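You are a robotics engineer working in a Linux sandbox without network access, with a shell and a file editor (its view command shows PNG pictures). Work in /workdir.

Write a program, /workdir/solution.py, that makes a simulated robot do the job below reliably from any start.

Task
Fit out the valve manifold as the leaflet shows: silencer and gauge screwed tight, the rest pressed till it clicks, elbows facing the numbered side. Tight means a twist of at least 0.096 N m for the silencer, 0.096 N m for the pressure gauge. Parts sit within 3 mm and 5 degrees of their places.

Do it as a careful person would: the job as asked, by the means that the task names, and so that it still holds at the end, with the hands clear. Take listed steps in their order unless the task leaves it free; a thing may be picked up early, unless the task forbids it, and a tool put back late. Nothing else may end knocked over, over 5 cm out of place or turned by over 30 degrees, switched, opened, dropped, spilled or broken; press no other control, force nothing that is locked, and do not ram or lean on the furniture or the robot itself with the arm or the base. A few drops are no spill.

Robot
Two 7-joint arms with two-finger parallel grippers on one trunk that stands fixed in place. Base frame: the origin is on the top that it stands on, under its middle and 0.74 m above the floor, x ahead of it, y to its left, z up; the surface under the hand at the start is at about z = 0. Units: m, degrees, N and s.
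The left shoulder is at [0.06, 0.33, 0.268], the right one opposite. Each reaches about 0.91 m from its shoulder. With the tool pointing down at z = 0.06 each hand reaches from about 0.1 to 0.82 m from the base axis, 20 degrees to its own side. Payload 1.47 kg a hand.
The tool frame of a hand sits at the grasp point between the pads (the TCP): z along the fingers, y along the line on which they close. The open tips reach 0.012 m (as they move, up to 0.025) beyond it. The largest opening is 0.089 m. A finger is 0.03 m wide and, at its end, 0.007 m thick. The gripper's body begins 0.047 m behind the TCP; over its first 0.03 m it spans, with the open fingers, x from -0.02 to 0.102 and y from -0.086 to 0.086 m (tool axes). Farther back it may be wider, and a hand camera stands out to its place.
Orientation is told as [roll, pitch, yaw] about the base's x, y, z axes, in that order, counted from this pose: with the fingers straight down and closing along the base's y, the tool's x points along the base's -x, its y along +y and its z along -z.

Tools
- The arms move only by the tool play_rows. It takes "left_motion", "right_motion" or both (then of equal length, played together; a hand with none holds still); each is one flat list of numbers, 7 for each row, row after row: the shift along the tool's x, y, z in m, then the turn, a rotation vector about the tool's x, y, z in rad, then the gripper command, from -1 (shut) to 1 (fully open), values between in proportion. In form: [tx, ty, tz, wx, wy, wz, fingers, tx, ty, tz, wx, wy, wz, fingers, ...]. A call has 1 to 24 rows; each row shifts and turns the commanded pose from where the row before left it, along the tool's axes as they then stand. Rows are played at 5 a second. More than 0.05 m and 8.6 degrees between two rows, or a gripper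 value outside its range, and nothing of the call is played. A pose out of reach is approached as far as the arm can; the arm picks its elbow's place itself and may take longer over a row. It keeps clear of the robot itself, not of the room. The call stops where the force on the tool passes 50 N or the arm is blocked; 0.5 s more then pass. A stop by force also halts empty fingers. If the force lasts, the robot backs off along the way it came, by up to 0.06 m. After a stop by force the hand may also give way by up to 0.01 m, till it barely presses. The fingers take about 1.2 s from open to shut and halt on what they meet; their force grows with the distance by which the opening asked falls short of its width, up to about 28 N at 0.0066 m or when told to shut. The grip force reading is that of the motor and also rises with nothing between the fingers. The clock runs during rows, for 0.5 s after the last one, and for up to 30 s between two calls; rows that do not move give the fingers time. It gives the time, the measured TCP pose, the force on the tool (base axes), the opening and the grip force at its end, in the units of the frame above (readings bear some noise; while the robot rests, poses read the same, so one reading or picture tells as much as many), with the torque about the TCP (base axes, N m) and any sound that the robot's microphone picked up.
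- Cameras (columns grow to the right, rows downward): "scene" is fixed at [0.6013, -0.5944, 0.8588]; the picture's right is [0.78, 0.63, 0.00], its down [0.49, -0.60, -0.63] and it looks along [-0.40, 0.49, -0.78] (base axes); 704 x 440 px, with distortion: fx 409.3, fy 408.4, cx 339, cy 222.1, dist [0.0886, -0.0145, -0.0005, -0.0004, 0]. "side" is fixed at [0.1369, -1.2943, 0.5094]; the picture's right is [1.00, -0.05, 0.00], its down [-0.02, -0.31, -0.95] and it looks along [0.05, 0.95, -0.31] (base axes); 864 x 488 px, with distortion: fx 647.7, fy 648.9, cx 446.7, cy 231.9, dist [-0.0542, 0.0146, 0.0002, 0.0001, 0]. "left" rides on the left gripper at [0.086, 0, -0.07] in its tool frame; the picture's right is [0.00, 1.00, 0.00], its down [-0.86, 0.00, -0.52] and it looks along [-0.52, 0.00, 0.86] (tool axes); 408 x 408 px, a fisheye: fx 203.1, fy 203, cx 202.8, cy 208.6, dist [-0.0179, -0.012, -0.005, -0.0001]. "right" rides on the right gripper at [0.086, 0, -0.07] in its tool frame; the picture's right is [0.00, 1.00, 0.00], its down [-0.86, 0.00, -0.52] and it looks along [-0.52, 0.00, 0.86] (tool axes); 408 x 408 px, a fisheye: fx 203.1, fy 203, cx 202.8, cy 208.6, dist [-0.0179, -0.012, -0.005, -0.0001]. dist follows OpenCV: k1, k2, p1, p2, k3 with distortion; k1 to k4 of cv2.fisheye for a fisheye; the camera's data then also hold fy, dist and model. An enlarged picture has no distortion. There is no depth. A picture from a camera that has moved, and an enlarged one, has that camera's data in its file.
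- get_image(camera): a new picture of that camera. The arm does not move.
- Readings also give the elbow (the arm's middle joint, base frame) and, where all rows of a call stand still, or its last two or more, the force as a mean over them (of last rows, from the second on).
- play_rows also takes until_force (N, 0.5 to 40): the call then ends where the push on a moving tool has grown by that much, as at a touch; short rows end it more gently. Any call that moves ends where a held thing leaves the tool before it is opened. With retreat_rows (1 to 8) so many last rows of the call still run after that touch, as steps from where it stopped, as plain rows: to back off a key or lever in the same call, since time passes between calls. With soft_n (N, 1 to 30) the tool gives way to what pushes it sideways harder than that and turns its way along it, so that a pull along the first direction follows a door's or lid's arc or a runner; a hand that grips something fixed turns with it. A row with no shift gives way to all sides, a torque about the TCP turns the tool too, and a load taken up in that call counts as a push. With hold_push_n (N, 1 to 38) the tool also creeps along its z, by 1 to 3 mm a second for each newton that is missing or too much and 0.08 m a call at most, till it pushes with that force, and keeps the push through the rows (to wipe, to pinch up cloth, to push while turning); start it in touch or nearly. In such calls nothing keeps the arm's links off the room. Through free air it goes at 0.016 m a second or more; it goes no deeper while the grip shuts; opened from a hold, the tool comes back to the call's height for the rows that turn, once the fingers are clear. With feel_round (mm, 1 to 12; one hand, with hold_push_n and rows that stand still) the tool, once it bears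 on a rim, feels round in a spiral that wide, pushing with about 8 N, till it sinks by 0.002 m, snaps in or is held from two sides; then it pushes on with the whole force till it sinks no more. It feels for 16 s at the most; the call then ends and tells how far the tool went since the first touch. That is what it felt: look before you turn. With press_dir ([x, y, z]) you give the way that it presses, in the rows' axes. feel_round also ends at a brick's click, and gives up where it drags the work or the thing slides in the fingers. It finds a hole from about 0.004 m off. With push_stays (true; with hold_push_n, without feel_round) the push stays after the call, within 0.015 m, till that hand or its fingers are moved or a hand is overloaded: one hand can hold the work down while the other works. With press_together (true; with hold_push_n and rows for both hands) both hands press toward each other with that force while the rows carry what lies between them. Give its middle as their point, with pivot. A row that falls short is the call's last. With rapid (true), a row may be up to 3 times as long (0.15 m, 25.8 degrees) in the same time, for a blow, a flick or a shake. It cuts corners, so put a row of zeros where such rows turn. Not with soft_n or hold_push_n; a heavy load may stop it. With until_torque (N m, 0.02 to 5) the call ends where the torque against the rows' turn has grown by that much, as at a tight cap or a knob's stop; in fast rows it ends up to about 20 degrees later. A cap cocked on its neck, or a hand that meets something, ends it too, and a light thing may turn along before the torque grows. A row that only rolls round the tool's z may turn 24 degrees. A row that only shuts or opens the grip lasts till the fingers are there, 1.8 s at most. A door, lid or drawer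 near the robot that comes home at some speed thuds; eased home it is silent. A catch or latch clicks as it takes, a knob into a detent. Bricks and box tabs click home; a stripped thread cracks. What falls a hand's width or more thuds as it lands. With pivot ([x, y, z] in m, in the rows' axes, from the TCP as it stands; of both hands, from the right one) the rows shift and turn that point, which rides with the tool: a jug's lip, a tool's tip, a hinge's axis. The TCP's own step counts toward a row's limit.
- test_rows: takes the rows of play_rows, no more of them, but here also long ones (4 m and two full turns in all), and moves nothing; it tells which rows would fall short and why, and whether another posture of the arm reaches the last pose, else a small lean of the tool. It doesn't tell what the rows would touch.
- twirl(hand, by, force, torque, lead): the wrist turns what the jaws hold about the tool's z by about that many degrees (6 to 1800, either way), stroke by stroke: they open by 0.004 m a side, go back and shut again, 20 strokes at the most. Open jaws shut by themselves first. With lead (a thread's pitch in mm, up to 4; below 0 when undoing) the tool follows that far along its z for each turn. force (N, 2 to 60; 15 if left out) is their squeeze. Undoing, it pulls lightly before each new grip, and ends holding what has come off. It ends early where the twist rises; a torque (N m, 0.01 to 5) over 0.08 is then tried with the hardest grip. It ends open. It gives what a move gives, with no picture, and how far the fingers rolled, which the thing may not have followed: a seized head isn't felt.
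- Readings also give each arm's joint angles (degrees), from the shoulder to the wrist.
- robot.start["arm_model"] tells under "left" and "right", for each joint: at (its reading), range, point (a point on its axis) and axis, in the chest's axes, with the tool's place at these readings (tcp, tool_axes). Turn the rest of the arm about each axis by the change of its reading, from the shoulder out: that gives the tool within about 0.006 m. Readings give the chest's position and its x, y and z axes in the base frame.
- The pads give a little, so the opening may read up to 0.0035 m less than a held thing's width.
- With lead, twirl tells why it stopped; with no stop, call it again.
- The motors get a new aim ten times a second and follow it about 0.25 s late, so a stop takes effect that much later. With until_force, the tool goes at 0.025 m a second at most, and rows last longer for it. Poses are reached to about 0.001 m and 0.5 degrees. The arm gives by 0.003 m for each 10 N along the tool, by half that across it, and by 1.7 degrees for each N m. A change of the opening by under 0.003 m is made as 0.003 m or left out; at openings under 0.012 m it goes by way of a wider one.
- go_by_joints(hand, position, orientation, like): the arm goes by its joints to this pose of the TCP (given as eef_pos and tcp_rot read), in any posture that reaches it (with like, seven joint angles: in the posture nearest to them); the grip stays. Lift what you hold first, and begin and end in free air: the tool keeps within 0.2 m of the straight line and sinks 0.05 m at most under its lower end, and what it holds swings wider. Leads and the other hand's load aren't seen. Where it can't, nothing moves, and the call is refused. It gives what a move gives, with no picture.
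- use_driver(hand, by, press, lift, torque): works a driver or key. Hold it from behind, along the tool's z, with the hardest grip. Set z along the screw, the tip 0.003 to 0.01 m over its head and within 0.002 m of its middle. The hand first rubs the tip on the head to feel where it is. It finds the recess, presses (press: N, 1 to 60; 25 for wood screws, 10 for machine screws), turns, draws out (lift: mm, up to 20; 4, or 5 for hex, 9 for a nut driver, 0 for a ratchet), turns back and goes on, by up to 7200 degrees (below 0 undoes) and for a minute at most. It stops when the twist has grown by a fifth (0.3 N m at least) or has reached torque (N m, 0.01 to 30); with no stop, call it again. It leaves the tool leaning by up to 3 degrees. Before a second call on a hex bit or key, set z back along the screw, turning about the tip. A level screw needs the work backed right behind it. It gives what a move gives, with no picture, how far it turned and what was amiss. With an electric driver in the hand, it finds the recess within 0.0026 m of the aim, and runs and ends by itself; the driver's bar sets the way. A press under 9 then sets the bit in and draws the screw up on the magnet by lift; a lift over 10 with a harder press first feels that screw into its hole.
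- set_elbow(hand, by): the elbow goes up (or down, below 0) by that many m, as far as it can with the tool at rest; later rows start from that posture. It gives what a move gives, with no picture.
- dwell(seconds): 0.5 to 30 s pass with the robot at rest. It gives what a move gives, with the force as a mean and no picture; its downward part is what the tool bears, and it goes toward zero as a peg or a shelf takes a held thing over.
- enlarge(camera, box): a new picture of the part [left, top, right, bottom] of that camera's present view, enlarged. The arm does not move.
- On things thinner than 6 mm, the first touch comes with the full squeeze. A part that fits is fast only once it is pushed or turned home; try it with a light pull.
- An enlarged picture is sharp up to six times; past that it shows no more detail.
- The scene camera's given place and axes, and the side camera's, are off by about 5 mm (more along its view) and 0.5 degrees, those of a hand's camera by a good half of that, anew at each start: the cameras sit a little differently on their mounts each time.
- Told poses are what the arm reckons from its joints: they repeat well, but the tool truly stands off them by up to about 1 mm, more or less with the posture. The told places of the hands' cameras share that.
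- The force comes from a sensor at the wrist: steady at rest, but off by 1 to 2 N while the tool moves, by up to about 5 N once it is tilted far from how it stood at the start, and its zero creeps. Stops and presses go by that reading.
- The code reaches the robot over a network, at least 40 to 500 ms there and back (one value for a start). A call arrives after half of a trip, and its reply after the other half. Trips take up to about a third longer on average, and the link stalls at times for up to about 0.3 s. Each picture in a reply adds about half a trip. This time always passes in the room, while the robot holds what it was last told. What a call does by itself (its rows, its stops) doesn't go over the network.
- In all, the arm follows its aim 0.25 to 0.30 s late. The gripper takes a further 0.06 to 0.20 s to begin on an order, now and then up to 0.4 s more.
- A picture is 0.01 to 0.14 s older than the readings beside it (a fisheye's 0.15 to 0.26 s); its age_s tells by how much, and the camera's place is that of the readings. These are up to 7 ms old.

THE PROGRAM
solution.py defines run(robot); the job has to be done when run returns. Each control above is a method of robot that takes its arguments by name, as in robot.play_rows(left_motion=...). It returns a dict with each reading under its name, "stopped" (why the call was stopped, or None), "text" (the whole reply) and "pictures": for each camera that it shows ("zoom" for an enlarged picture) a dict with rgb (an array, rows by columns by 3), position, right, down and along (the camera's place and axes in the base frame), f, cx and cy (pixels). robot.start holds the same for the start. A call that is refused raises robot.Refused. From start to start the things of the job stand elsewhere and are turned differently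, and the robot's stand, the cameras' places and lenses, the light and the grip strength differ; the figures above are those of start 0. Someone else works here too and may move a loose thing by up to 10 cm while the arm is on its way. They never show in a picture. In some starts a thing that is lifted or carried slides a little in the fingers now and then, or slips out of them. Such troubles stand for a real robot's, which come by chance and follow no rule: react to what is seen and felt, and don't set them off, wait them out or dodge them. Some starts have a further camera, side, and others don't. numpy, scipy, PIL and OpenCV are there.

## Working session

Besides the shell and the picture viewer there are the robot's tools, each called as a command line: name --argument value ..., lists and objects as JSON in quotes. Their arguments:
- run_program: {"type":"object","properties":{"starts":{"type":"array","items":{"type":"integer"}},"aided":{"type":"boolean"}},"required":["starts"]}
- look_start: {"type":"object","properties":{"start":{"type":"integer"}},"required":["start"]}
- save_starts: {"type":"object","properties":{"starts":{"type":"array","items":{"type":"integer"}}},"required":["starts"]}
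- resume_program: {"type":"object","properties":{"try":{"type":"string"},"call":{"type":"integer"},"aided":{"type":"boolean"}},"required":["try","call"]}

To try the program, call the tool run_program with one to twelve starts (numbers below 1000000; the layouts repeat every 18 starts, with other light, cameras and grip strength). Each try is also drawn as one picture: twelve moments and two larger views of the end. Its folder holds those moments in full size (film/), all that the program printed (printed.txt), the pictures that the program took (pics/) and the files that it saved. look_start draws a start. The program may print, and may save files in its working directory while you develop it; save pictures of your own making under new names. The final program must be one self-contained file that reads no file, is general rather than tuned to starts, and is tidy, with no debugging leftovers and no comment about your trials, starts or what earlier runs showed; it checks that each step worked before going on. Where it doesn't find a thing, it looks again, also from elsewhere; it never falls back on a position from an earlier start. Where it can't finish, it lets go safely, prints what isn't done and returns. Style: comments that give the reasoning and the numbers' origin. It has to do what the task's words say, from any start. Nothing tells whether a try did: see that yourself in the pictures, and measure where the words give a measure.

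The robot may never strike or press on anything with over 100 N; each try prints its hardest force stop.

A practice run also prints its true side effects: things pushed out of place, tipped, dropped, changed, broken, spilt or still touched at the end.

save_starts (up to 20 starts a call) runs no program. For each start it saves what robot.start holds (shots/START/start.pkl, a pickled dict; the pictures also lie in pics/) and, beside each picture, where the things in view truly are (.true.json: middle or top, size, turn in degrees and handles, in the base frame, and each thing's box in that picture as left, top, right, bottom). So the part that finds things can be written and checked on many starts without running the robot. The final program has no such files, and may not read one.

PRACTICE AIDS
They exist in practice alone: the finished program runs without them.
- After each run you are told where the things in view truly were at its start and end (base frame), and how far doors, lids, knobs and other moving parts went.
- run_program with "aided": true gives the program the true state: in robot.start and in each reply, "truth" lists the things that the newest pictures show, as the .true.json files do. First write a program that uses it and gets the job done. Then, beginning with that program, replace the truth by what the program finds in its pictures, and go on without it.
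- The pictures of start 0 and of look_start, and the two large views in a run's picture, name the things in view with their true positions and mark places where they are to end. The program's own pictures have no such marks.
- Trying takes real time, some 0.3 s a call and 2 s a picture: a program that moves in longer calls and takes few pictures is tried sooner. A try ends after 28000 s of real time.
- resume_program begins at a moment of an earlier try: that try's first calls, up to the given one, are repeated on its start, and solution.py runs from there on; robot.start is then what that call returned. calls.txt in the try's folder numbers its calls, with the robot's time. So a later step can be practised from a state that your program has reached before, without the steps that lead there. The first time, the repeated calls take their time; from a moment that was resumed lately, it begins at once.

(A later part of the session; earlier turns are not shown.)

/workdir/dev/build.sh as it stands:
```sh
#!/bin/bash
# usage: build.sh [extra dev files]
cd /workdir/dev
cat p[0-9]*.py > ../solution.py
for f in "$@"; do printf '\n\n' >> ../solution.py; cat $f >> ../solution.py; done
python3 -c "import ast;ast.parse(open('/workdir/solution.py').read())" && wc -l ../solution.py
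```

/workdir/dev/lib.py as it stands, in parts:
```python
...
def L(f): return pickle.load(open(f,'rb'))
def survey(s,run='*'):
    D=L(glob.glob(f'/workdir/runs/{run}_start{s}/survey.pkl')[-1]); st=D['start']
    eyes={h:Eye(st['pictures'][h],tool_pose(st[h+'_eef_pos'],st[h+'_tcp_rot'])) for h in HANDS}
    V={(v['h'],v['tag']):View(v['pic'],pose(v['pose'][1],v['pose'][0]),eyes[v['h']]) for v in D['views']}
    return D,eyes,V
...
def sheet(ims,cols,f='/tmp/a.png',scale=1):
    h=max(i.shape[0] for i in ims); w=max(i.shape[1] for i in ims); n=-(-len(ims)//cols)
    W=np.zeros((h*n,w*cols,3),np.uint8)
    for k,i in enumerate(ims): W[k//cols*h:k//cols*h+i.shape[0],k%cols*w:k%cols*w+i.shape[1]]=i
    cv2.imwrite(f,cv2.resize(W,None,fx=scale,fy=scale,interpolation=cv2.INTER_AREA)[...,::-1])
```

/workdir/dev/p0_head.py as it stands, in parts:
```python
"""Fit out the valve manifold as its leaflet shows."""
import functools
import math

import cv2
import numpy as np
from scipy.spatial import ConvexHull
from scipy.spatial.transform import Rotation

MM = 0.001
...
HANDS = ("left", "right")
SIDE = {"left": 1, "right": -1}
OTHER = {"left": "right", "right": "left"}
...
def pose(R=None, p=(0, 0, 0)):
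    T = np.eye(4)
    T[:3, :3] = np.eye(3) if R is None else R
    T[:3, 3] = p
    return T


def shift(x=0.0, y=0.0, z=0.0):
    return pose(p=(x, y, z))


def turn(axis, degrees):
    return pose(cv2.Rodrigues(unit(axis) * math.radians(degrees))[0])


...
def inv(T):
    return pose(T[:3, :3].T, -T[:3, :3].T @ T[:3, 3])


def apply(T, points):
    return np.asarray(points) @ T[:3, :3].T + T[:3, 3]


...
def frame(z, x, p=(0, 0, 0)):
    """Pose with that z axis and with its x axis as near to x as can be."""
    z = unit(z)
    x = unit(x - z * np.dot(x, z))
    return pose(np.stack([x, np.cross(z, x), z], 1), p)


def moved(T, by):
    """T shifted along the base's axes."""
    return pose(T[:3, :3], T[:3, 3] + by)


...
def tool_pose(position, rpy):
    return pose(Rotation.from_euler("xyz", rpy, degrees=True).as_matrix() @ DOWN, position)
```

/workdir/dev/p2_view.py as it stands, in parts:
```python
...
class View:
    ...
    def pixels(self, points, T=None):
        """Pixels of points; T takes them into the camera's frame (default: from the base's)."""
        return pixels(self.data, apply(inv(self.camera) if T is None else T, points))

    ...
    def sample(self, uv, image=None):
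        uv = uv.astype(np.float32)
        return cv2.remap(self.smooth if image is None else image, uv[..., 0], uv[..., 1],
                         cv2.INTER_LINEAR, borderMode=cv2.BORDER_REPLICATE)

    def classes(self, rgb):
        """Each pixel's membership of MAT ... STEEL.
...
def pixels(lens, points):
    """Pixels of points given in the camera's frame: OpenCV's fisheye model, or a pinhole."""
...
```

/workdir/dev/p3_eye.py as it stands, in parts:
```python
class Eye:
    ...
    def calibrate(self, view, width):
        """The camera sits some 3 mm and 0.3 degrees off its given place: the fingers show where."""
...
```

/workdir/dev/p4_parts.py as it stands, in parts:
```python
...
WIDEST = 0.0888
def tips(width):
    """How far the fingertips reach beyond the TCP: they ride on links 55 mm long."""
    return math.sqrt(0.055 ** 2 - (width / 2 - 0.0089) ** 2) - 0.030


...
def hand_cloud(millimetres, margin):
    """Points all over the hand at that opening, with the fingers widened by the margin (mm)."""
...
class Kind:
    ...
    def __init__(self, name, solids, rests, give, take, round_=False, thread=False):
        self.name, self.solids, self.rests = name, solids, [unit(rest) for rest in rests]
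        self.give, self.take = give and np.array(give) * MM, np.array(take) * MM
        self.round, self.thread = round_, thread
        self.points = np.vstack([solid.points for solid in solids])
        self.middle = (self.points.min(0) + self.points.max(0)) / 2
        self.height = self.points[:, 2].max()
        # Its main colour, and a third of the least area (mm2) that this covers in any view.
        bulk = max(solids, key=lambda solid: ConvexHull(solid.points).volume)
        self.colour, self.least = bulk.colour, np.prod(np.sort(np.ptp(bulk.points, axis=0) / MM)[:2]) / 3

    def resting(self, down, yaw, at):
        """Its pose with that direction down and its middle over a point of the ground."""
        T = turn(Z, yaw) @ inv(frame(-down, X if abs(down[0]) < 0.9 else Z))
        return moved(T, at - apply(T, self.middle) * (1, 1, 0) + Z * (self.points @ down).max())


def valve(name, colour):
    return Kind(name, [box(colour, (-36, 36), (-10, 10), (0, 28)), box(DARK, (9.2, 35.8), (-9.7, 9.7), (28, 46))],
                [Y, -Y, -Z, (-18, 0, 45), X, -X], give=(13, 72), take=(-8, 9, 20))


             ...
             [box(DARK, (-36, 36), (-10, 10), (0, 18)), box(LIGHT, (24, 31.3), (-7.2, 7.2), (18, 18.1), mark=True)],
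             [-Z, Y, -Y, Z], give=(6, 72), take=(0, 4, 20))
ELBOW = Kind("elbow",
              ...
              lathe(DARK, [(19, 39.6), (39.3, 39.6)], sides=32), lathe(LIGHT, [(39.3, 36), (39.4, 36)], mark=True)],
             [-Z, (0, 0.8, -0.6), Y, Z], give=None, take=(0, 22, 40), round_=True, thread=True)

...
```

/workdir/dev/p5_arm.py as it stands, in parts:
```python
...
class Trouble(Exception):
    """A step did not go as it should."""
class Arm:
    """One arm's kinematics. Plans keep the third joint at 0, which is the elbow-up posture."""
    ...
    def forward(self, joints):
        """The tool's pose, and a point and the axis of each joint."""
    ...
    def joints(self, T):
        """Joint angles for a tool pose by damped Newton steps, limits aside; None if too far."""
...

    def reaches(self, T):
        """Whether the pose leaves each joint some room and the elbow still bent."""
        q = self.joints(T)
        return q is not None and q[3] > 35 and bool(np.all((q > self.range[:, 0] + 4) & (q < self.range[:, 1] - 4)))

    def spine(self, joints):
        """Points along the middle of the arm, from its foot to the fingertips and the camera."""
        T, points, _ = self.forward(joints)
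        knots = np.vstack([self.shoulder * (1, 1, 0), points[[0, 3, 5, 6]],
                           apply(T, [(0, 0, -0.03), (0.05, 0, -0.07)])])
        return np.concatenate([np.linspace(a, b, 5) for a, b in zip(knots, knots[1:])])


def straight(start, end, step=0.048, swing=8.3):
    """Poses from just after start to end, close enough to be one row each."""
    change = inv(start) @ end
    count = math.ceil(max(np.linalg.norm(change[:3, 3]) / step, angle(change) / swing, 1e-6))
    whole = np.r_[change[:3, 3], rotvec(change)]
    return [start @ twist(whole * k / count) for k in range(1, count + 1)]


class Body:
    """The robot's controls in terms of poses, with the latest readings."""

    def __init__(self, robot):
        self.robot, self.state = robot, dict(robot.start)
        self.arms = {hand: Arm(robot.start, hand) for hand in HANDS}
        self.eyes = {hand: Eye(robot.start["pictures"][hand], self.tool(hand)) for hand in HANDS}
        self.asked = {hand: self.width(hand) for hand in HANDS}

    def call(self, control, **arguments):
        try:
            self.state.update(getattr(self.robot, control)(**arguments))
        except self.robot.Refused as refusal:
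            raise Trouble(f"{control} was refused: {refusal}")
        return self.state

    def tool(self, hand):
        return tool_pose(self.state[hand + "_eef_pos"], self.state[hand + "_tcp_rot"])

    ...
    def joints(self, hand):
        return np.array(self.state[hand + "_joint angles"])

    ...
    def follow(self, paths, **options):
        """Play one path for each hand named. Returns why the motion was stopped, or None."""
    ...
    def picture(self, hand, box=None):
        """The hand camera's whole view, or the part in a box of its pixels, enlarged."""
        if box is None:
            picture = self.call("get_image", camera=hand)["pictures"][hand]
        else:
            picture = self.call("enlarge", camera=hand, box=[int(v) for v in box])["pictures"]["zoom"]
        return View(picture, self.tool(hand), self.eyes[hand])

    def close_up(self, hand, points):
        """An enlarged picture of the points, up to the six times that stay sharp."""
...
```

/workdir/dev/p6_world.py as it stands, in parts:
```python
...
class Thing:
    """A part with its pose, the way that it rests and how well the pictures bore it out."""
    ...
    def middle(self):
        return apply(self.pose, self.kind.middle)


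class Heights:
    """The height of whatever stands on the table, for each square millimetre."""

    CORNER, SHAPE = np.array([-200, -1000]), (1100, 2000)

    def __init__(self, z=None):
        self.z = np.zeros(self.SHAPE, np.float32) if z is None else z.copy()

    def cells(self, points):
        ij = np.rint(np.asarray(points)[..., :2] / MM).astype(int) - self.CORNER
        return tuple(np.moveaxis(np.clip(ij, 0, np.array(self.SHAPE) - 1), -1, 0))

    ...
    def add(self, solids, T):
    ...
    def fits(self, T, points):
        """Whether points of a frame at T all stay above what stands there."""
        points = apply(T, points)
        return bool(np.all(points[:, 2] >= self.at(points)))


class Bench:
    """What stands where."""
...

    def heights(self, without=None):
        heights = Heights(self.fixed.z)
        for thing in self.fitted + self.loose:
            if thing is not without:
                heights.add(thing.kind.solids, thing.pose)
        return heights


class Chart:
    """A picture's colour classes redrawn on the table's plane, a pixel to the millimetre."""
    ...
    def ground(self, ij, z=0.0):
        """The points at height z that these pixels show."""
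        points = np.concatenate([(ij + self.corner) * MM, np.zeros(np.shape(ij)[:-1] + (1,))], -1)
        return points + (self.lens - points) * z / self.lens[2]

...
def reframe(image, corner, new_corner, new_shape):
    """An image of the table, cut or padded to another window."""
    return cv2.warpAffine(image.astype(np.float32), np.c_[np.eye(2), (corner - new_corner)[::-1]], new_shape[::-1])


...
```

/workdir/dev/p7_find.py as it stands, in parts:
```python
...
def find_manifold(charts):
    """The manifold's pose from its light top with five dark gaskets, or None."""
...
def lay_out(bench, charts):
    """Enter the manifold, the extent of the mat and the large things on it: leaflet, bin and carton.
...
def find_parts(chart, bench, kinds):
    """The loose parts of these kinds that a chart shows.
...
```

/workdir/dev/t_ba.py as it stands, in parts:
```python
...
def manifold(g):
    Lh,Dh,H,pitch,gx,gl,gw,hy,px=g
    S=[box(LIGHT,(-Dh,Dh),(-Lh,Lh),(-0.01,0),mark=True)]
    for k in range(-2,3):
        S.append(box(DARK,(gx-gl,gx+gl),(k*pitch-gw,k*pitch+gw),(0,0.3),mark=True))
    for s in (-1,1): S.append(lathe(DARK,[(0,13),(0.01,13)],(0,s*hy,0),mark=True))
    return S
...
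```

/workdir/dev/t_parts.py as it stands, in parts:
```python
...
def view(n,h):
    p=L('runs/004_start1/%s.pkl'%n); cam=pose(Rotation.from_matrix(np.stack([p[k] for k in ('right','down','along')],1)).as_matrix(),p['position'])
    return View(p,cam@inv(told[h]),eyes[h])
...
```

View /tmp/a.png

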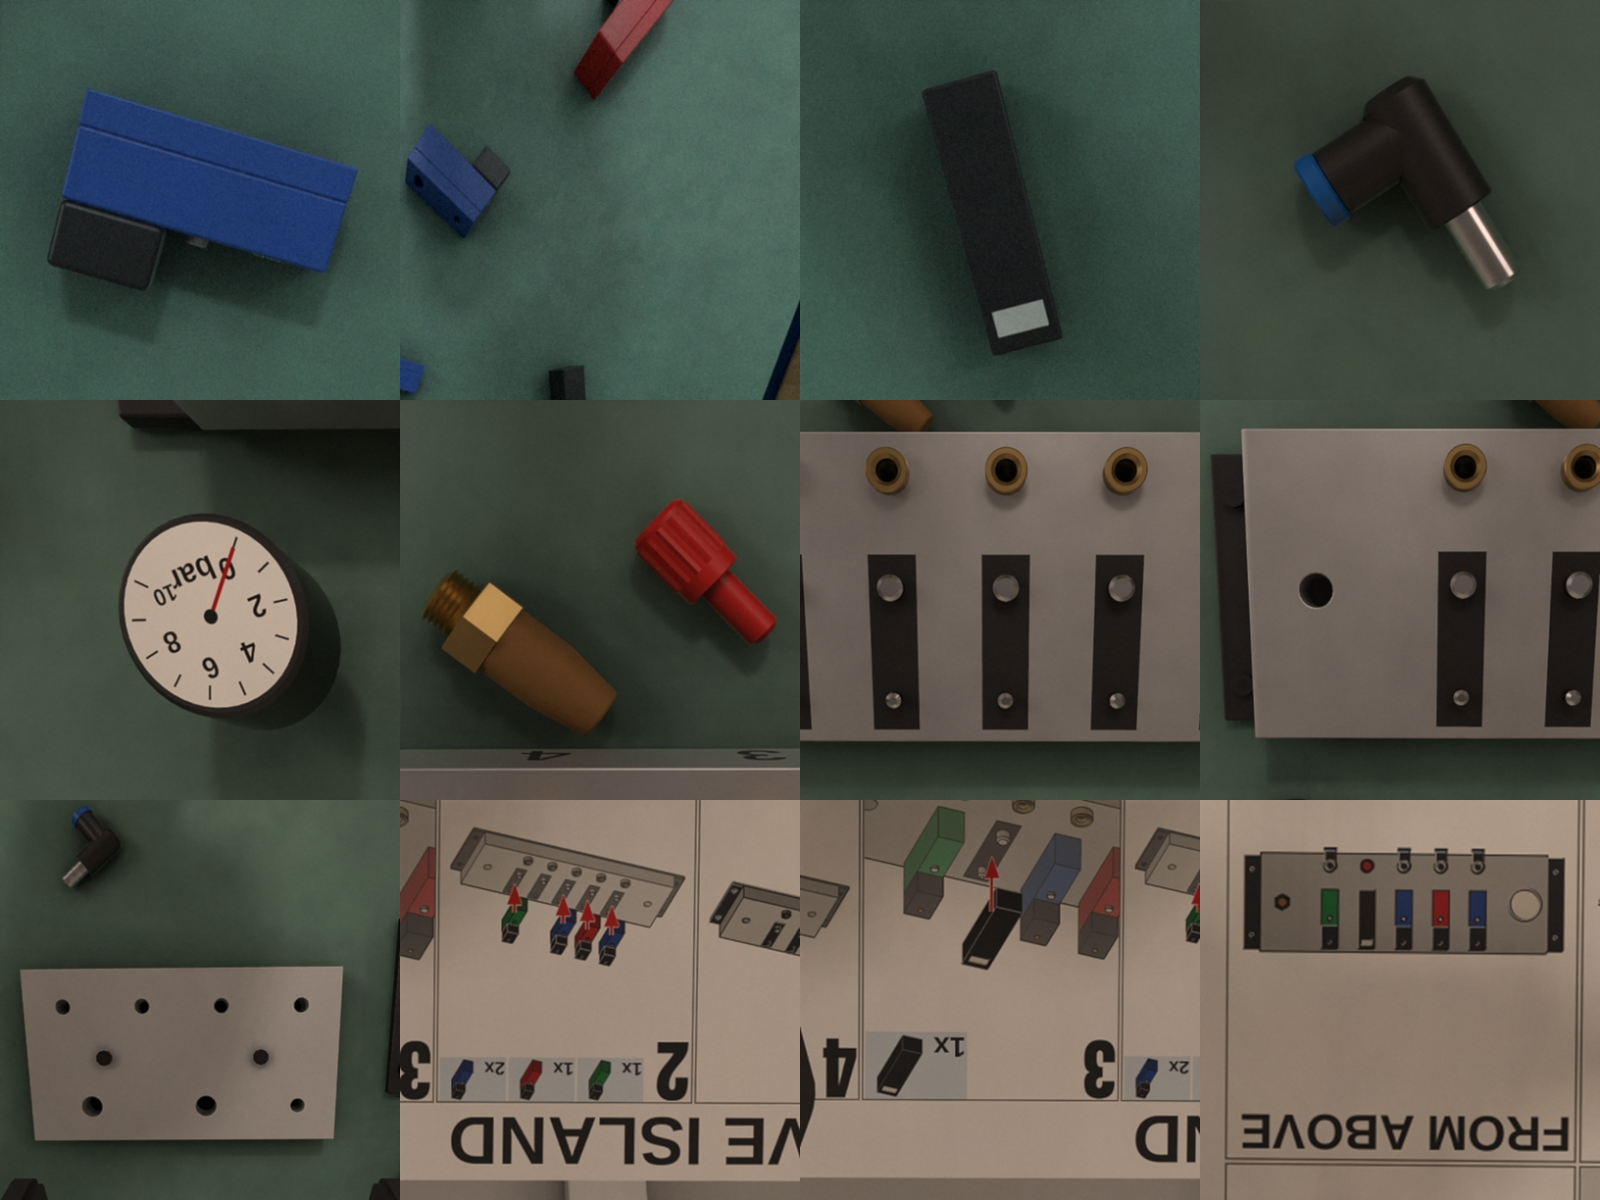

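```bash
cd /workdir; cat > dev/t_reach.py <<'E'
exec(open('/workdir/dev/lib.py').read())
np.set_printoptions(suppress=True,linewidth=150,precision=1)
st=L('/workdir/shots/0/start.pkl'); A={h:Arm(st,h) for h in HANDS}
print(A['right'].range.T, A['right'].points*1000)
for z in (0.025,0.07,0.10,0.15):
  for r in (0.17,0.19,0.2,0.21,0.23,0.66,0.685,0.70,0.71,0.723):
    print(z,r,A['right'].joints(tool_pose((0.06+r,-0.33,z),(0,0,180))))
t=time.time()
for k in range(50): A['right'].joints(tool_pose((0.3,-0.1,0.1),(10,20,k*7)))
print((time.time()-t)/50)
for s,h in ((1,'right'),(-1,'left')):
  for x in (0.36,0.42,0.46):
    G=frame((0,s,-1),np.array((0,-s,-1.)),(x,0,0.15)); print(h,x,A[h].joints(G),[A[OTHER[h]].joints(frame((0,-s,-1),c*X,(x,0,0.15))) for c in (1,-1)])
E
python3 dev/t_reach.py
```

```text
[[-175. -116. -175.   -3. -175.  -95. -175.]
 [ 175.  118.  175.  181.  175.  178.  175.]] [[  60.  -330.   268.2]
 [  60.  -330.   268.2]
 [   7.6 -423.6  540.9]
 [  46.7 -393.5  558.7]
 [ 315.5 -170.3  594.3]
 [ 315.5 -170.3  594.3]
 [ 372.4 -120.   497.4]]
0.025 0.17 [  0.  -39.8   0.  189.1  -0.   30.6   0. ]
0.025 0.19 [  0.  -30.6   0.  185.   -0.   25.6   0. ]
0.025 0.2 [  0. -27.   0. 183.  -0.  24.   0.]
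0.025 0.21 [  0.  -23.8   0.  181.   -0.   22.8   0. ]
0.025 0.23 [  0.  -18.4   0.  177.1  -0.   21.3   0. ]
0.025 0.66 [-0.  51.3  0.  74.7  0.  54.   0. ]
0.025 0.685 [-0.  57.5  0.  63.4  0.  59.1  0. ]
0.025 0.7 [-0.  62.2  0.  54.8  0.  63.   0. ]
0.025 0.71 [-0.  66.2  0.  47.5  0.  66.3  0. ]
0.025 0.723 [-0.  74.7  0.  31.9  0.  73.4  0. ]
0.07 0.17 [  0.  -59.4   0.  186.7  -0.   52.7   0. ]
0.07 0.19 [  0.  -48.4   0.  183.   -0.   45.4   0. ]
0.07 0.2 [  0.  -43.9   0.  181.1  -0.   42.7   0. ]
0.07 0.21 [  0.  -39.8   0.  179.3  -0.   40.5   0. ]
0.07 0.23 [  0.  -32.9   0.  175.7  -0.   37.2   0. ]
0.07 0.66 [-0.  47.3  0.  73.9  0.  58.8  0. ]
0.07 0.685 [-0.  53.8  0.  62.4  0.  63.8  0. ]
0.07 0.7 [-0.  58.8  0.  53.5  0.  67.7  0. ]
0.07 0.71 [-0.  63.   0.  45.9  0.  71.1  0. ]
0.07 0.723 [-0.  74.2  0.  25.5  0.  80.3  0. ]
0.1 0.17 [  0.  -65.7   0.  183.3  -0.   62.5   0. ]
0.1 0.19 [  0.  -55.6   0.  180.1  -0.   55.4   0. ]
0.1 0.2 [  0.  -51.2   0.  178.5  -0.   52.7   0. ]
0.1 0.21 [  0.  -47.1   0.  176.8  -0.   50.3   0. ]
0.1 0.23 [  0.  -39.9   0.  173.4  -0.   46.4   0. ]
0.1 0.66 [-0.  45.2  0.  72.5  0.  62.3  0. ]
0.1 0.685 [-0.  52.   0.  60.7  0.  67.3  0. ]
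0.1 0.7 [-0.  57.2  0.  51.4  0.  71.4  0. ]
0.1 0.71 [-0.  61.8  0.  43.1  0.  75.   0. ]
0.1 0.723 None
0.15 0.17 [  0.  -69.6   0.  176.1  -0.   73.5   0. ]
0.15 0.19 [  0.  -61.5   0.  173.6  -0.   67.8   0. ]
0.15 0.2 [  0.  -57.7   0.  172.3  -0.   65.3   0. ]
0.15 0.21 [  0.  -54.1   0.  171.   -0.   63.1   0. ]
0.15 0.23 [  0.  -47.3   0.  168.1  -0.   59.2   0. ]
0.15 0.66 [-0.  42.5  0.  68.7  0.  68.8  0. ]
0.15 0.685 [-0.  50.1  0.  55.8  0.  74.1  0. ]
0.15 0.7 [-0.  56.4  0.  44.8  0.  78.9  0. ]
0.15 0.71 [-0.  63.5  0.  31.9  0.  84.5  0. ]
0.15 0.723 None
0.0020293712615966795
right 0.36 [ 37.8  -6.7   0.  147.3  78.4  34.8  61.6] [array([ 37.9,  -6.7,   0. , 147.3,  78.4,  34.8, -28.3]), array([ 37.8,  -6.7,   0. , 147.3,  78.4,  34.8, 151.6])]
right 0.42 [ 31.6   1.9   0.  137.5  73.5  38.9  62. ] [array([ 31.7,   1.9,   0. , 137.4,  73.5,  38.9, -28. ]), array([ 31.7,   2. ,   0. , 137.4,  73.5,  38.9, 152. ])]
right 0.46 [ 28.4   7.7   0.  130.3  70.3  41.3  63. ] [array([ 28.5,   7.7,   0. , 130.3,  70.3,  41.3, -27. ]), array([ 28.4,   7.7,   0. , 130.3,  70.3,  41.3, 153. ])]
left 0.36 [ 37.8  -6.7   0.  147.3  78.4  34.8  61.7] [array([ 37.8,  -6.7,   0. , 147.3,  78.4,  34.8, -28.3]), array([ 37.8,  -6.8,   0. , 147.3,  78.5,  34.7, 151.6])]
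left 0.42 [ 31.7   1.9   0.  137.4  73.4  38.9  62. ] [array([ 31.7,   1.9,   0. , 137.5,  73.4,  38.9, -28. ]), array([ 31.7,   1.9,   0. , 137.5,  73.5,  38.9, 152. ])]
left 0.46 [ 28.5   7.7   0.  130.3  70.3  41.3  63. ] [array([ 28.4,   7.7,   0. , 130.3,  70.3,  41.3, -27. ]), array([ 28.4,   7.6,   0. , 130.4,  70.3,  41.3, 153. ])]
```

```bash
cd /workdir; cat > dev/p8_plan.py <<'E'
# ---------------------------------------------------------------- plans

BACK = 0.06  # a grasp begins and ends this far back along the fingers
# An arm with nothing to do waits high over its own end of the table.
PARKED = {hand: tool_pose((0.29, 0.666 * side, 0.3), (0, 0, 90 * side)) for hand, side in SIDE.items()}
# Over the free strip behind the manifold the hands meet at right angles, each leaning by 45 degrees.
GIVING = {hand: frame((0, -side, -1), np.array((0, side, -1)), (0.42, 0, 0.15)) for hand, side in SIDE.items()}


class Grasp:
    """The tool's pose in a part's frame, from that of the fingertips, and the part's width there."""

    def __init__(self, fingertips, width):
        self.tool, self.width = fingertips @ shift(z=-tips(width)), width


def taking(kind, spin=0):
    """The grasp that fits a part: from above, with the camera behind it unless spun."""
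    x, z, width = kind.take
    return Grasp(frame(-Z, X, (x, 0, z)) @ turn(Z, spin), width)


def giving(thing):
    """The grasp on a part that lies on its side which leaves its top to the other hand."""
    z, width = thing.kind.give
    depth = min((thing.kind.points @ thing.down).max() - 1.5 * MM, 8.5 * MM)
    return Grasp(frame(thing.down, -Z, thing.down * depth + Z * z), width)


def loose_grasps(thing):
    """Any grasps good enough to shift a part, the best first.

    Good ones meet the part on two opposite patches that do not lie at the edge of the pads.
    """
    skin, found = apply(thing.pose, thing.kind.skin), []
    along = thing.pose[:3, :3] @ (X if abs(thing.pose[2, 0]) < 0.5 else Y)
    for spin, lean, lift in itertools.product(range(0, 360, 15), (0, 15, -15, 30, -30), (1.5, 6.5)):
        R = frame(-Z, along) @ turn(Z, spin) @ turn(Y, lean)
        rise = skin[:, 2].min() + (lift + 14 * math.sin(math.radians(abs(lean)))) * MM
        R[:3, 3] = thing.middle + R[:3, 2] * (rise - thing.middle[2]) / R[2, 2]
        points = apply(inv(R), skin) / MM
        for offset in (0, 7, -7, 14, -14, 21, -21):
            x, y, z = (points - (offset, 0, 0)).T
            sure, maybe = (np.abs(x) < 13) & (z < -2), (np.abs(x) < 17) & (z < 0.5)
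            if sure.sum() < 10 or not 6 < np.ptp(y[maybe]) < 76:
                continue
            low, high = y[maybe].min(), y[maybe].max()
            patches = [np.c_[x, z][maybe & (np.abs(y - face) < 0.5)] for face in (low, high)]
            overlap = np.minimum(*[p.max(0) for p in patches]) - np.maximum(*[p.min(0) for p in patches])
            doubt = high - low - np.ptp(y[sure])
            if overlap.min() > -1.5 and doubt < 2:
                cost = doubt + abs(offset) / 10 + abs(lean) / 15 + lift / 5 - min(overlap.max(), 10) / 5
                tip = inv(thing.pose) @ R @ shift(offset * MM, (low + high) / 2 * MM)
                found.append((cost, Grasp(tip, (high - low) * MM)))
    return [grasp for _, grasp in sorted(found, key=lambda f: f[0])]


class Plan:
    """Which hand picks a part and how; then it is fitted by `fitter`, or put down as `aside`."""

    def __init__(self, hand, grasp, opening, fitter=None, aside=None):
        self.hand, self.grasp, self.opening, self.fitter, self.aside = hand, grasp, opening, fitter, aside


class Planner:
    """Chooses grasps and ways that keep clear of all that is known to stand on the bench."""

    def __init__(self, arms, bench):
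        self.arms, self.bench = arms, bench
        self.waiting = {hand: arm.spine(arm.joints(PARKED[hand])) for hand, arm in arms.items()}

    def reaches(self, hand, T):
        """Whether the pose leaves the joints some room and the other arm 0.125 m, two links' radii."""
        arm = self.arms[hand]
        q = arm.joints(T)
        return q is not None and arm.allows(q) and cdist(arm.spine(q), self.waiting[OTHER[hand]]).min() > 0.125

    def opening(self, hands, T, width, heights):
        """The first of these hands that can come to T along its fingers, and its opening; or None."""
        for play, margin in ((12, 4), (9, 2), (6, 1)):
            opening = min(width + play * MM, WIDEST)
            cloud = hand_cloud(round(opening / MM), margin)
            if all(heights.fits(T @ shift(z=-back), cloud) for back in (0, 0.01, 0.03, BACK)):
                return next(((hand, opening) for hand in hands
                             if self.reaches(hand, T) and self.reaches(hand, T @ shift(z=-BACK))), None)
        return None

    def fitting(self, hand, kind, grasp, seat):
        """The part's pose at its seat such that this hand can bring it there, or None.

        A round part may be spun at will, and a screw may be begun a little aslant, which gives
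        the wrist the 20 mm that it lacks at the two ends of an arm's reach.
        """
        cloud = hand_cloud(round(grasp.width / MM) + 10, 2)
        heights = self.bench.heights(loose=False)
        across = np.cross(Z, seat[:3, 3] - self.arms[hand].shoulder)
        spun = math.degrees(math.atan2(grasp.tool[1, 0], grasp.tool[0, 0]))
        for lean, spin in itertools.product((0, 2, -2, 4, -4) if kind.thread else (0,),
                                            np.array([0, 45, -45]) - spun if kind.round else (0,)):
            place = seat @ turn(seat[:3, :3].T @ across, lean) @ turn(Z, spin)
            T = place @ grasp.tool
            if heights.fits(T, cloud) and all(self.reaches(hand, moved(T, Z * up)) for up in (0, BACK)):
                return place
        return None

    def direct(self, thing, seat, heights):
        """A plan that gets the part from where it lies to its seat in one go, or None."""
        kind = thing.kind
        hands = sorted(HANDS, key=lambda hand: -SIDE[hand] * thing.middle[1])
        if thing.pose[2, 2] > 0.5:
            spins = sorted(range(0, 360, 30 if kind.round else 180),
                           key=lambda spin: -taking(kind, spin).tool[:3, 0] @ thing.pose[2, :3].round(1))
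            for spin, hand in itertools.product(spins, hands):
                grasp = taking(kind, spin)
                way = self.opening([hand], thing.pose @ grasp.tool, grasp.width, heights)
                if way and self.fitting(hand, kind, grasp, seat) is not None:
                    return Plan(hand, grasp, way[1], fitter=hand)
        elif abs(thing.down[1]) == 1:
            grasp = giving(thing)
            givers = [hand for hand in hands if self.fitting(OTHER[hand], kind, taking(kind), seat) is not None]
            way = self.opening(givers, thing.pose @ grasp.tool, grasp.width, heights)
            if way:
                return Plan(way[0], grasp, way[1], fitter=OTHER[way[0]])
        return None

    def spots(self, near, heights):
        """Free places on the mat, the nearest first; room counts up to 70 mm, half a hand."""
        room = cv2.distanceTransform(((heights.z < MM) & self.bench.top).astype(np.uint8), cv2.DIST_L2, 5)
        grid = np.mgrid[0.12:0.5:0.02, -0.5:0.51:0.02, 0:1].reshape(3, -1).T
        room = room[heights.cells(grid)]
        order = np.argsort(np.linalg.norm(grid - near, axis=1) - 0.02 * np.minimum(room, 70))
        spots = []
        for spot in grid[order][room[order] > 42]:
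            if all(np.linalg.norm(spot - other) > 0.09 for other in spots):
                spots.append(spot)
        return spots

    def detour(self, thing, seat, heights):
        """A plan that shifts the part to a place from which it has a direct one, or None."""
        hands = sorted(HANDS, key=lambda hand: -SIDE[hand] * thing.middle[1])
        goals = {}
        ways = ((grasp, self.opening(hands, thing.pose @ grasp.tool, grasp.width, heights))
                for grasp in loose_grasps(thing))
        for grasp, (hand, opening) in itertools.islice(((g, way) for g, way in ways if way), 12):
            for k, spot in enumerate(self.spots(thing.middle, heights)):
                for yaw in range(0, 360, 60):
                    aside = Thing(thing.kind, thing.kind.resting(thing.down, yaw, spot), thing.down)
                    if (k, yaw) not in goals:
                        goals[k, yaw] = self.direct(aside, seat, heights)
                    if goals[k, yaw] and self.opening([hand], moved(aside.pose, Z * MM) @ grasp.tool,
                                                      grasp.width, heights):
                        return Plan(hand, grasp, opening, aside=aside)
        return None

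    def plan(self, thing, seat):
        heights = self.bench.heights(without=thing)
        return self.direct(thing, seat, heights) or self.detour(thing, seat, heights)

    def lookouts(self, hand, point, like):
        """Upright poses that show a point from close by, those most like a given pose first."""
        heights, cloud = self.bench.heights(), hand_cloud(round(WIDEST / MM), 10)
        for spin, (aside, up) in itertools.product((0, 30, -30, 60, -60, 90, -90, 135, -135, 180),
                                                   ((0, 0.09), (0, 0.12), (0.06, 0.14), (0.1, 0.15), (-0.1, 0.1))):
            T = frame(-Z, like[:3, 0], point + up * Z) @ turn(Z, spin) @ shift(aside)
            if heights.fits(moved(T, -0.01 * Z), cloud) and self.reaches(hand, T):
                yield T

    def route(self, hand, start, roll, goal, cloud, heights):
        """Up, across and down: the lowest way with 15 mm to spare.

        It goes across by the joints, which takes the wrist's roll round the side that has no
        stop. Where that would swing wide into something, the arm draws in on the way.
        """
        arm = self.arms[hand]
        for level, drawn in itertools.product((0, 0.13, 0.16, 0.2, 0.3), (0, 12)):
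            ends = [moved(T, Z * max(level - T[2, 3], 0)) for T in (start, goal)]
            first, last = (arm.joints(T) for T in ends)
            if first is None or last is None:
                continue
            first[6] += 360 * round((roll - first[6]) / 360)
            across = []
            for part in np.linspace(0, 1, int(np.abs(last - first).max()) + 3)[1:-1]:
                bend = np.array([0, -1, 0, 1, 0, 0, 0]) * drawn * math.sin(math.pi * part)
                across.append(arm.forward(first + (last - first) * part + bend)[0])
                across[-1][2, 3] = ends[0][2, 3] + (ends[1][2, 3] - ends[0][2, 3]) * part
            if all(heights.fits(moved(T, -0.015 * Z), cloud) for T in across):
                # A row that stands still at each corner keeps the arm from cutting it.
                return straight(start, ends[0]) + ends[:1] + paced(ends[:1] + across + ends[1:]) \
                    + ends[1:] + straight(ends[1], goal)
        raise Trouble(f"the {hand} hand has no free way to {goal[:3, 3].round(2)}")


E
python3 - <<'E'
import re
def sub(f,a,b):
    s=open(f).read(); assert a in s,(f,a); open(f,'w').write(s.replace(a,b))
sub('/workdir/dev/p0_head.py','import functools\n','import functools\nimport itertools\n')
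sub('/workdir/dev/p0_head.py','from scipy.spatial import ConvexHull\n','from scipy.spatial import ConvexHull\nfrom scipy.spatial.distance import cdist\n')
sub('/workdir/dev/p5_arm.py','''    def reaches(self, T):
        """Whether the pose leaves each joint some room and the elbow still bent."""
        q = self.joints(T)
        return q is not None and q[3] > 35 and bool(np.all((q > self.range[:, 0] + 4) & (q < self.range[:, 1] - 4)))
''','''    def allows(self, joints):
        """Whether each joint has some room left, the wrist's roll the most, and the elbow is still bent."""
        room = np.minimum(joints - self.range[:, 0], self.range[:, 1] - joints)
        return joints[3] > 35 and bool(np.all(room > (4, 4, 4, 3, 4, 4, 15)))
''')
sub('/workdir/dev/p5_arm.py','''class Body:''','''def paced(poses):
    """As few of these closely spaced poses, after the first, as keep each step within a row."""
    path = poses[:1]
    for this, following in zip(poses, poses[1:]):
        if len(straight(path[-1], following)) > 1:
            path += straight(path[-1], this)
    return path[1:] + straight(path[-1], poses[-1])


class Body:''')
sub('/workdir/dev/p4_parts.py','''    def resting(self''','''    @functools.cached_property
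    def skin(self):
        """Points all over its surface, about 2 mm apart."""
        points = [self.points]
        for solid in self.solids:
            for a, b, c in solid.points[ConvexHull(solid.points).simplices]:
                count = int(max(map(np.linalg.norm, (b - a, c - a, c - b))) / (2 * MM)) + 1
                points.append([a + ((b - a) * i + (c - a) * j) / count
                               for i in range(count + 1) for j in range(count + 1 - i)])
        points = np.vstack(points)
        return points[np.unique(np.rint(points / (1.5 * MM)), axis=0, return_index=True)[1]]

    def resting(self''')
sub('/workdir/dev/p4_parts.py','give=None, take=(0, 22, 40)','give=(29, 40), take=(0, 22, 40)')
sub('/workdir/dev/p4_parts.py','self.give, self.take = give and np.array(give) * MM,','self.give, self.take = np.array(give) * MM,')
sub('/workdir/dev/p6_world.py','''    def heights(self, without=None):
        heights = Heights(self.fixed.z)
        for thing in self.fitted + self.loose:
            if thing is not without:
                heights.add(thing.kind.solids, thing.pose)
        return heights
''','''    def heights(self, without=None):
        heights = Heights(self.fixed.z)
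        for thing in self.fitted + self.loose:
            if thing is not without:
                heights.add(thing.kind.solids, thing.pose)
        return heights
''')
E
cat > dev/e9.py <<'E'
import pickle,time
def run(robot):
    b=Body(robot); D={'start':dict(robot.start),'views':[]}
    bench=Bench([a.shoulder for a in b.arms.values()]); P=Planner(b.arms,bench)
    def go(h,T):
        st=b.follow({h:P.route(h,b.tool(h),b.joints(h)[6],T,hand_cloud(89,5),bench.fixed)})
        print(h,st,((b.tool(h)-T)[:3,3]*1000).round(1),b.joints(h),b.arms[h].joints(T).round())
    def shot(h,tag,box=None,pts=None):
        v=b.picture(h,box) if pts is None else b.close_up(h,pts)
        T=b.tool(h); D['views'].append(dict(h=h,tag=tag,pic=v.data,pose=(T[:3,3],T[:3,:3]),q=b.joints(h),w=b.width(h),truth=b.state.get('truth')))
    for h in HANDS:
        go(h,PARKED[h]); b.call('set_elbow',hand=h,by=0.2); shot(h,'fingers',[95,140,311,356])
    for h in HANDS:
        for k,y in enumerate((0.58,0.35,0.12,-0.11)):
            if k: go(h,moved(PARKED[h],Y*SIDE[h]*(y-0.58)))
            shot(h,'s%d'%k)
        go(h,PARKED[h])
    pickle.dump(D,open('survey.pkl','wb'))
E
dev/build.sh dev/../dev/e9.py 2>&1 | tail -1; dev/build.sh e9.py
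```

```text
1081 ../solution.py
1099 ../solution.py
```

run_program --starts '[18]' --aided true

```text
start 18: the program ran to its end; ended at 44 s after 22 calls; force stops 0; side effects: none; picture: runs/013_start18/film.png
truly, at the start (base frame, m): solenoid valve middle [0.464, 0.3, 0.01], turned -128.0 degrees; solenoid valve middle [0.43, 0.078, 0.01], turned 3.0 degrees; solenoid valve middle [0.165, 0.183, 0.01], turned 14.0 degrees; blanking plate middle [0.295, 0.426, 0.009], turned -8.0 degrees; solenoid valve middle [0.348, 0.308, 0.01], turned 8.0 degrees; elbow fitting middle [0.431, -0.173, 0.007], turned 139.0 degrees; elbow fitting middle [0.085, -0.208, 0.007], turned -160.0 degrees; elbow fitting middle [0.394, -0.076, 0.007], turned 120.0 degrees; elbow fitting middle [0.489, -0.317, 0.007], turned 114.0 degrees; port stopper middle [0.312, -0.447, 0.007], turned -65.0 degrees; pressure gauge middle [0.205, -0.324, 0.02], turned 154.0 degrees; silencer middle [0.256, -0.411, 0.008], turned -27.0 degrees; leaflet middle [0.641, -0.041, 0.133], turned -76.0 degrees
truly, at the end (base frame, m): solenoid valve middle [0.464, 0.3, 0.01], turned -128.0 degrees; solenoid valve middle [0.43, 0.078, 0.01], turned 3.0 degrees; solenoid valve middle [0.165, 0.183, 0.01], turned 14.0 degrees; blanking plate middle [0.295, 0.426, 0.009], turned -8.0 degrees; solenoid valve middle [0.348, 0.308, 0.01], turned 8.0 degrees; elbow fitting middle [0.431, -0.173, 0.007], turned 139.0 degrees; elbow fitting middle [0.085, -0.208, 0.007], turned -160.0 degrees; elbow fitting middle [0.394, -0.076, 0.007], turned 120.0 degrees; elbow fitting middle [0.489, -0.317, 0.007], turned 114.0 degrees; port stopper middle [0.312, -0.447, 0.007],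 turned -65.0 degrees; pressure gauge middle [0.205, -0.324, 0.02], turned 154.0 degrees; silencer middle [0.256, -0.411, 0.008], turned -27.0 degrees
left None [-0.2 -0.3 -0.3] [  -0.8  -21.6  -46.6  119.1  -15.9   76.7 -131.5] [ -56.  -14.    0.  120.    0.   74. -146.]
right None [-0.8 -0.4  0.1] [  27.7  -42.6  -61.3  117.2  -36.6   87.2 -113.9] [ -56.  -14.    0.  120.   -0.   74. -146.]
left None [-0.4  0.8 -0.5] [  -7.3  -46.7  -11.9  142.2   -8.6   84.1 -104.6] [ -25.  -45.    0.  142.    0.   83. -115.]
left None [ 0.4 -0.7  0. ] [  4.3 -46.1  16.6 141.2  11.9  83.7 -75.2] [ 28. -44.   0. 141.   0.  82. -62.]
left None [-0.7 -0.2 -0.4] [  4.7 -16.9  46.2 116.8  12.4  75.3 -43.5] [ 57. -11.   0. 117.   0.  74. -33.]
left None [3.4 0.9 1.4] [ -34.4  -14.3  -18.4  119.    -4.9   74.6 -141.2] [ -56.  -14.    0.  120.    0.   74. -146.]
right None [1.1 0.  0.6] [  -3.7  -47.   -14.3  141.8  -10.2   84.4 -102.5] [ -25.  -45.    0.  142.   -0.   83. -115.]
right None [ 1.1  0.3 -0.4] [  7.8 -45.   14.1 141.   10.   83.4 -73.2] [ 28. -44.   0. 141.  -0.  82. -62.]
right None [ 0.3  0.1 -0.5] [  9.1 -15.5  42.5 116.7  10.7  75.1 -42.1] [ 57. -11.   0. 117.  -0.  74. -33.]
right None [-0.2 -0.1  1.5] [ -30.8  -15.1  -21.9  119.3   -5.9   74.8 -140.4] [ -56.  -14.    0.  120.   -0.   74. -146.]
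```

```bash
cd /workdir; python3 - <<'E'
def sub(f,a,b):
    s=open(f).read(); assert a in s,(f,a); open(f,'w').write(s.replace(a,b))
sub('/workdir/dev/p6_world.py','''    def heights(self, without=None):
        heights = Heights(self.fixed.z)
        for thing in self.fitted + self.loose:
            if thing is not without:
                heights.add(thing.kind.solids, thing.pose)
        return heights
''','''    def heights(self, without=None):
        heights = Heights(self.fixed.z)
        for thing in self.fitted + self.loose:
            if thing is not without:
                heights.add(thing.kind.solids, thing.pose)
        return heights

    def enter(self, things):
        """Add loose parts, the best seen first; one that overlaps a known one is the same seen again."""
        for thing in sorted(things, key=lambda thing: -thing.score):
            if thing.score > 0.1 and not any(thing.overlaps(other) for other in self.loose):
                self.loose.append(thing)
''')
sub('/workdir/dev/p6_world.py','''        return apply(self.pose, self.kind.middle)
''','''        return apply(self.pose, self.kind.middle)

    @property
    def points(self):
        return apply(self.pose, self.kind.skin)

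    def overlaps(self, other):
        """Whether a third of one of the two lies within 4 mm of the other."""
        if np.linalg.norm(self.middle - other.middle) > 0.08:
            return False
        near = cdist(self.points[::5, :2], other.points[::5, :2]) < 4 * MM
        return max(near.any(0).mean(), near.any(1).mean()) > 1 / 3
''')
sub('/workdir/dev/p8_plan.py','''    def fitting(self, hand, kind, grasp, seat):''','''    def fitting(self, hand, kind, grasp, seat, heights):''')
sub('/workdir/dev/p8_plan.py','''        heights = self.bench.heights(loose=False)
''','')
sub('/workdir/dev/p8_plan.py','''self.fitting(hand, kind, grasp, seat) is''','''self.fitting(hand, kind, grasp, seat, heights) is''')
sub('/workdir/dev/p8_plan.py','''            givers = [hand for hand in hands if self.fitting(OTHER[hand], kind, taking(kind), seat) is not None]
''','''            givers = (hand for hand in hands
                      if self.fitting(OTHER[hand], kind, taking(kind), seat, heights) is not None)
''')
E
cat > dev/t_find.py <<'E'
exec(open('/workdir/dev/lib.py').read())
np.set_printoptions(suppress=True,linewidth=150)
KINDS=list(dict.fromkeys(k for k,_,_ in STEPS))
def world(s):
    D,eyes,V=survey(s); st=D['start']
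    for h,e in eyes.items(): e.calibrate(V[h,'fingers'],0.0888)
    t=time.time(); charts=[Chart(v,0.0888) for (h,tag),v in V.items() if tag[0]=='s']; t1=time.time()
    B=Bench([Arm(st,h).shoulder for h in HANDS]); B.manifold=find_manifold(charts); t2=time.time()
    lay_out(B,charts); t3=time.time()
    return D,charts,B,(t1-t,t2-t1,t3-t2)
def truth(s): 
    out={}
    for f in glob.glob(f'/workdir/shots/{s%18}/pics/*.true.json'):
        for t in json.load(open(f))['things']: out[t['name'],tuple(np.round(t['centre'],2))]=t
    return list(out.values())
def plans(D,B):
    P=Planner({h:Arm(D['start'],h) for h in HANDS},B)
    for kind,place,where in STEPS:
        seat=B.place(place); t=time.time()
        c=sorted([th for th in B.loose if th.kind is kind],key=lambda th:-th.score)
        if not c: print('   ',kind.name,'MISSING'); continue
        th=c[0]; p=P.plan(th,seat)
        if p is None: print('   ',kind.name,th.middle.round(3),'NO PLAN %.1fs'%(time.time()-t))
        elif p.aside or time.time()-t>1:
            T=th.pose@p.grasp.tool
            print('   ',kind.name,th.middle.round(3),p.hand,'w %.0f/%.0f'%(p.grasp.width*1000,p.opening*1000),'lean %.0f'%np.degrees(np.arccos(-T[2,2].clip(-1,1))),'tip',(apply(p.grasp.tool,(0,0,tips(p.grasp.width)))*1000).round(),p.aside and p.aside.middle.round(2),'%.1fs'%(time.time()-t))
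        B.loose.remove(th); B.fitted.append(Thing(kind,seat))
if __name__=='__main__':
  for s in map(int,sys.argv[1:]):
    D,charts,B,tt=world(s); t=time.time(); TR=truth(s)
    found=[th for k,c in enumerate(charts) for th in find_parts(c,B,KINDS)]
    B.enter(found)
    print('==',s,(B.manifold[:3,3]*1000).round(1),np.round(tt,1),round(time.time()-t,1))
    out=[];bad=[]
    for th in B.loose:
        tr=min(TR,key=lambda t:np.linalg.norm(th.middle-t['centre'])); d=np.linalg.norm(th.middle-tr['centre'])
        ok=d<0.012 and th.kind.name.split()[-1] in tr['name']
        if ok: out.append('%s %.2f %.0fmm r%d'%(th.kind.name[:3],th.score,d*1000,[i for i,r in enumerate(th.kind.rests) if r is th.down][0]))
        else: bad.append('%s %.2f %s'%(th.kind.name,th.score,th.middle[:2].round(2)))
    print('  ',len(out),'|'.join(out)); print('   FALSE',bad)
    print('   MISSED',[(t['name'],t['centre']) for t in TR if t['name']!='leaflet' and min(np.linalg.norm(th.middle-t['centre']) for th in B.loose)>0.012])
    plans(D,B)
E
python3 dev/t_find.py 18 48 > /tmp/o1 2>&1 & python3 dev/t_find.py 50 51 >/tmp/o2 2>&1; wait; cat /tmp/o1 /tmp/o2
```

```text
== 18 [299.8  30.9  31.6] [5.  0.8 0.7] 30.6
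   11 sil 0.85 3mm r0|sto 0.83 2mm r0|red 0.81 1mm r0|blu 0.80 1mm r0|blu 0.80 1mm r0|gre 0.77 1mm r0|bla 0.58 1mm r0|elb 0.55 1mm r0|elb 0.48 2mm r0|elb 0.46 3mm r0|elb 0.41 1mm r0
   FALSE []
   MISSED [('pressure gauge', [0.205, -0.324, 0.02])]
    red valve [0.43  0.079 0.01 ] NO PLAN 0.9s
    blue valve [0.166 0.182 0.01 ] NO PLAN 1.1s
    blanking plate [0.296 0.427 0.009] NO PLAN 5.5s
    silencer [ 0.255 -0.409  0.01 ] right w 17/23 lean 15 tip [-0.  3. 30.] [ 0.26 -0.48  0.01] 0.5s
    gauge MISSING
== 48 [251.4 179.7  31.8] [2.4 0.6 0.6] 20.7
   11 sil 0.88 4mm r0|blu 0.87 3mm r0|blu 0.83 1mm r0|sto 0.82 3mm r0|red 0.81 1mm r0|gre 0.68 2mm r0|elb 0.61 1mm r0|bla 0.61 2mm r0|elb 0.57 2mm r0|elb 0.44 1mm r0|elb 0.39 2mm r0
   FALSE []
   MISSED [('pressure gauge', [0.388, 0.031, 0.02]), ('supply carton', [0.675, -0.33, 0.05])]
    red valve [0.114 0.433 0.01 ] NO PLAN 1.7s
    blue valve [0.384 0.125 0.01 ] NO PLAN 1.0s
    blanking plate [0.305 0.437 0.009] NO PLAN 4.3s
    elbow [ 0.17  -0.344  0.007] right w 29/38 lean 30 tip [-8. -1. 22.] [ 0.16 -0.14  0.01] 0.9s
    elbow [ 0.113 -0.058  0.007] right w 42/54 lean 15 tip [-8.  2. 21.] [ 0.14 -0.08  0.01] 0.3s
    silencer [ 0.399 -0.079  0.01 ] right w 44/56 lean 0 tip [ 0.  8. 22.] [0.38 0.   0.01] 0.3s
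    gauge MISSING
== 50 [250.7  81.5  31.8] [4.5 0.8 0.6] 21.1
   11 sil 0.94 3mm r0|red 0.85 1mm r0|blu 0.82 2mm r0|blu 0.82 1mm r0|sto 0.81 2mm r0|elb 0.63 4mm r0|gau 0.59 3mm r0|elb 0.53 3mm r0|elb 0.52 2mm r0|bla 0.51 3mm r0|elb 0.51 3mm r0
   FALSE []
   MISSED [('solenoid valve', [0.117, 0.553, 0.01])]
    red valve [0.357 0.131 0.01 ] NO PLAN 1.1s
    blue valve [0.408 0.525 0.01 ] NO PLAN 1.0s
    green valve MISSING
    blanking plate [0.196 0.318 0.009] NO PLAN 4.4s
    elbow [0.162 0.059 0.007] left w 29/41 lean 0 tip [-8.  6. 21.] [0.12 0.1  0.01] 0.3s
    elbow [ 0.251 -0.127  0.007] right w 31/40 lean 15 tip [-3. -3. 25.] [ 0.14 -0.16  0.01] 0.7s
    elbow [ 0.154 -0.29   0.007] right w 42/48 lean 30 tip [-13.  -5.  21.] [ 0.14 -0.22  0.01] 0.8s
    gauge [0.331 0.023 0.02 ] left w 40/52 lean 0 tip [14. -4.  2.] [0.38 0.02 0.02] 0.5s
== 51 [ 248.8 -220.    31.6] [3.1 0.6 0.7] 17.4
   12 blu 0.88 0mm r0|sil 0.87 3mm r0|red 0.84 1mm r0|blu 0.83 0mm r0|sto 0.76 1mm r0|gau 0.60 2mm r1|bla 0.59 1mm r0|gre 0.58 1mm r0|elb 0.50 2mm r0|elb 0.50 2mm r0|elb 0.34 1mm r0|elb 0.31 7mm r0
   FALSE []
   MISSED []
    red valve [ 0.394 -0.14   0.01 ] NO PLAN 1.0s
    blue valve [0.359 0.246 0.01 ] NO PLAN 1.1s
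    blanking plate [0.239 0.016 0.009] NO PLAN 4.4s
    elbow [ 0.337 -0.294  0.007] right w 42/48 lean 15 tip [-7.  2. 21.] [ 0.38 -0.3   0.01] 0.3s
    elbow [ 0.055 -0.507  0.007] right w 29/41 lean 15 tip [-8.  2. 20.] [ 0.38 -0.3   0.01] 0.4s
    elbow [ 0.19  -0.422  0.007] left w 43/52 lean 30 tip [-6. -1. 19.] [ 0.38 -0.3   0.01] 0.8s
    gauge [ 0.365 -0.471  0.016] right w 40/52 lean 0 tip [-0. 12. 11.] [ 0.4  -0.44  0.02] 0.4s
```

```bash
cd /workdir; sed -i 's/give=(13, 72), take=(-8, 9, 20)/give=(13, 72), take=(-12, 9, 20)/; s/give=(6, 72), take=(0, 4, 20)/give=(6, 72), take=(-14, 7, 20)/' dev/p4_parts.py; cat > /tmp/d.py <<'E'
__name__='x'
exec(open('/workdir/dev/t_find.py').read())
ims=[]
for s,p in ((18,(0.205,-0.324,0.02)),(48,(0.388,0.031,0.02)),(50,(0.117,0.553,0.01))):
    D,charts,B,tt=world(s); row=[]
    for c in charts:
        ij=c.pixels(np.array(p)).astype(int)
        if (ij>0).all() and (ij<c.seen.shape).all() and c.seen[tuple(ij)]:
            corner=c.corner+ij-60
            uv=c.view.pixels(c.ground(np.moveaxis(np.mgrid[-60:60,-60:60],0,-1)+ij))
            a=np.clip(c.view.sample(uv)*1.3,0,255)
            cl=np.stack([reframe(c.classes[...,k],c.corner,corner,(120,120)) for k in range(7)],-1)@PAL
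            top=reframe(B.top,Heights.CORNER,corner,(120,120))[...,None]*reframe(c.seen,c.corner,corner,(120,120))[...,None]
            row.append(np.hstack([a,cl*(0.4+0.6*top)]).astype(np.uint8))
    ims+= (row+[np.zeros((120,240,3),np.uint8)]*4)[:3]
sheet(ims,3,scale=1.6)
E
python3 /tmp/d.py
```

```text
(no output)
```

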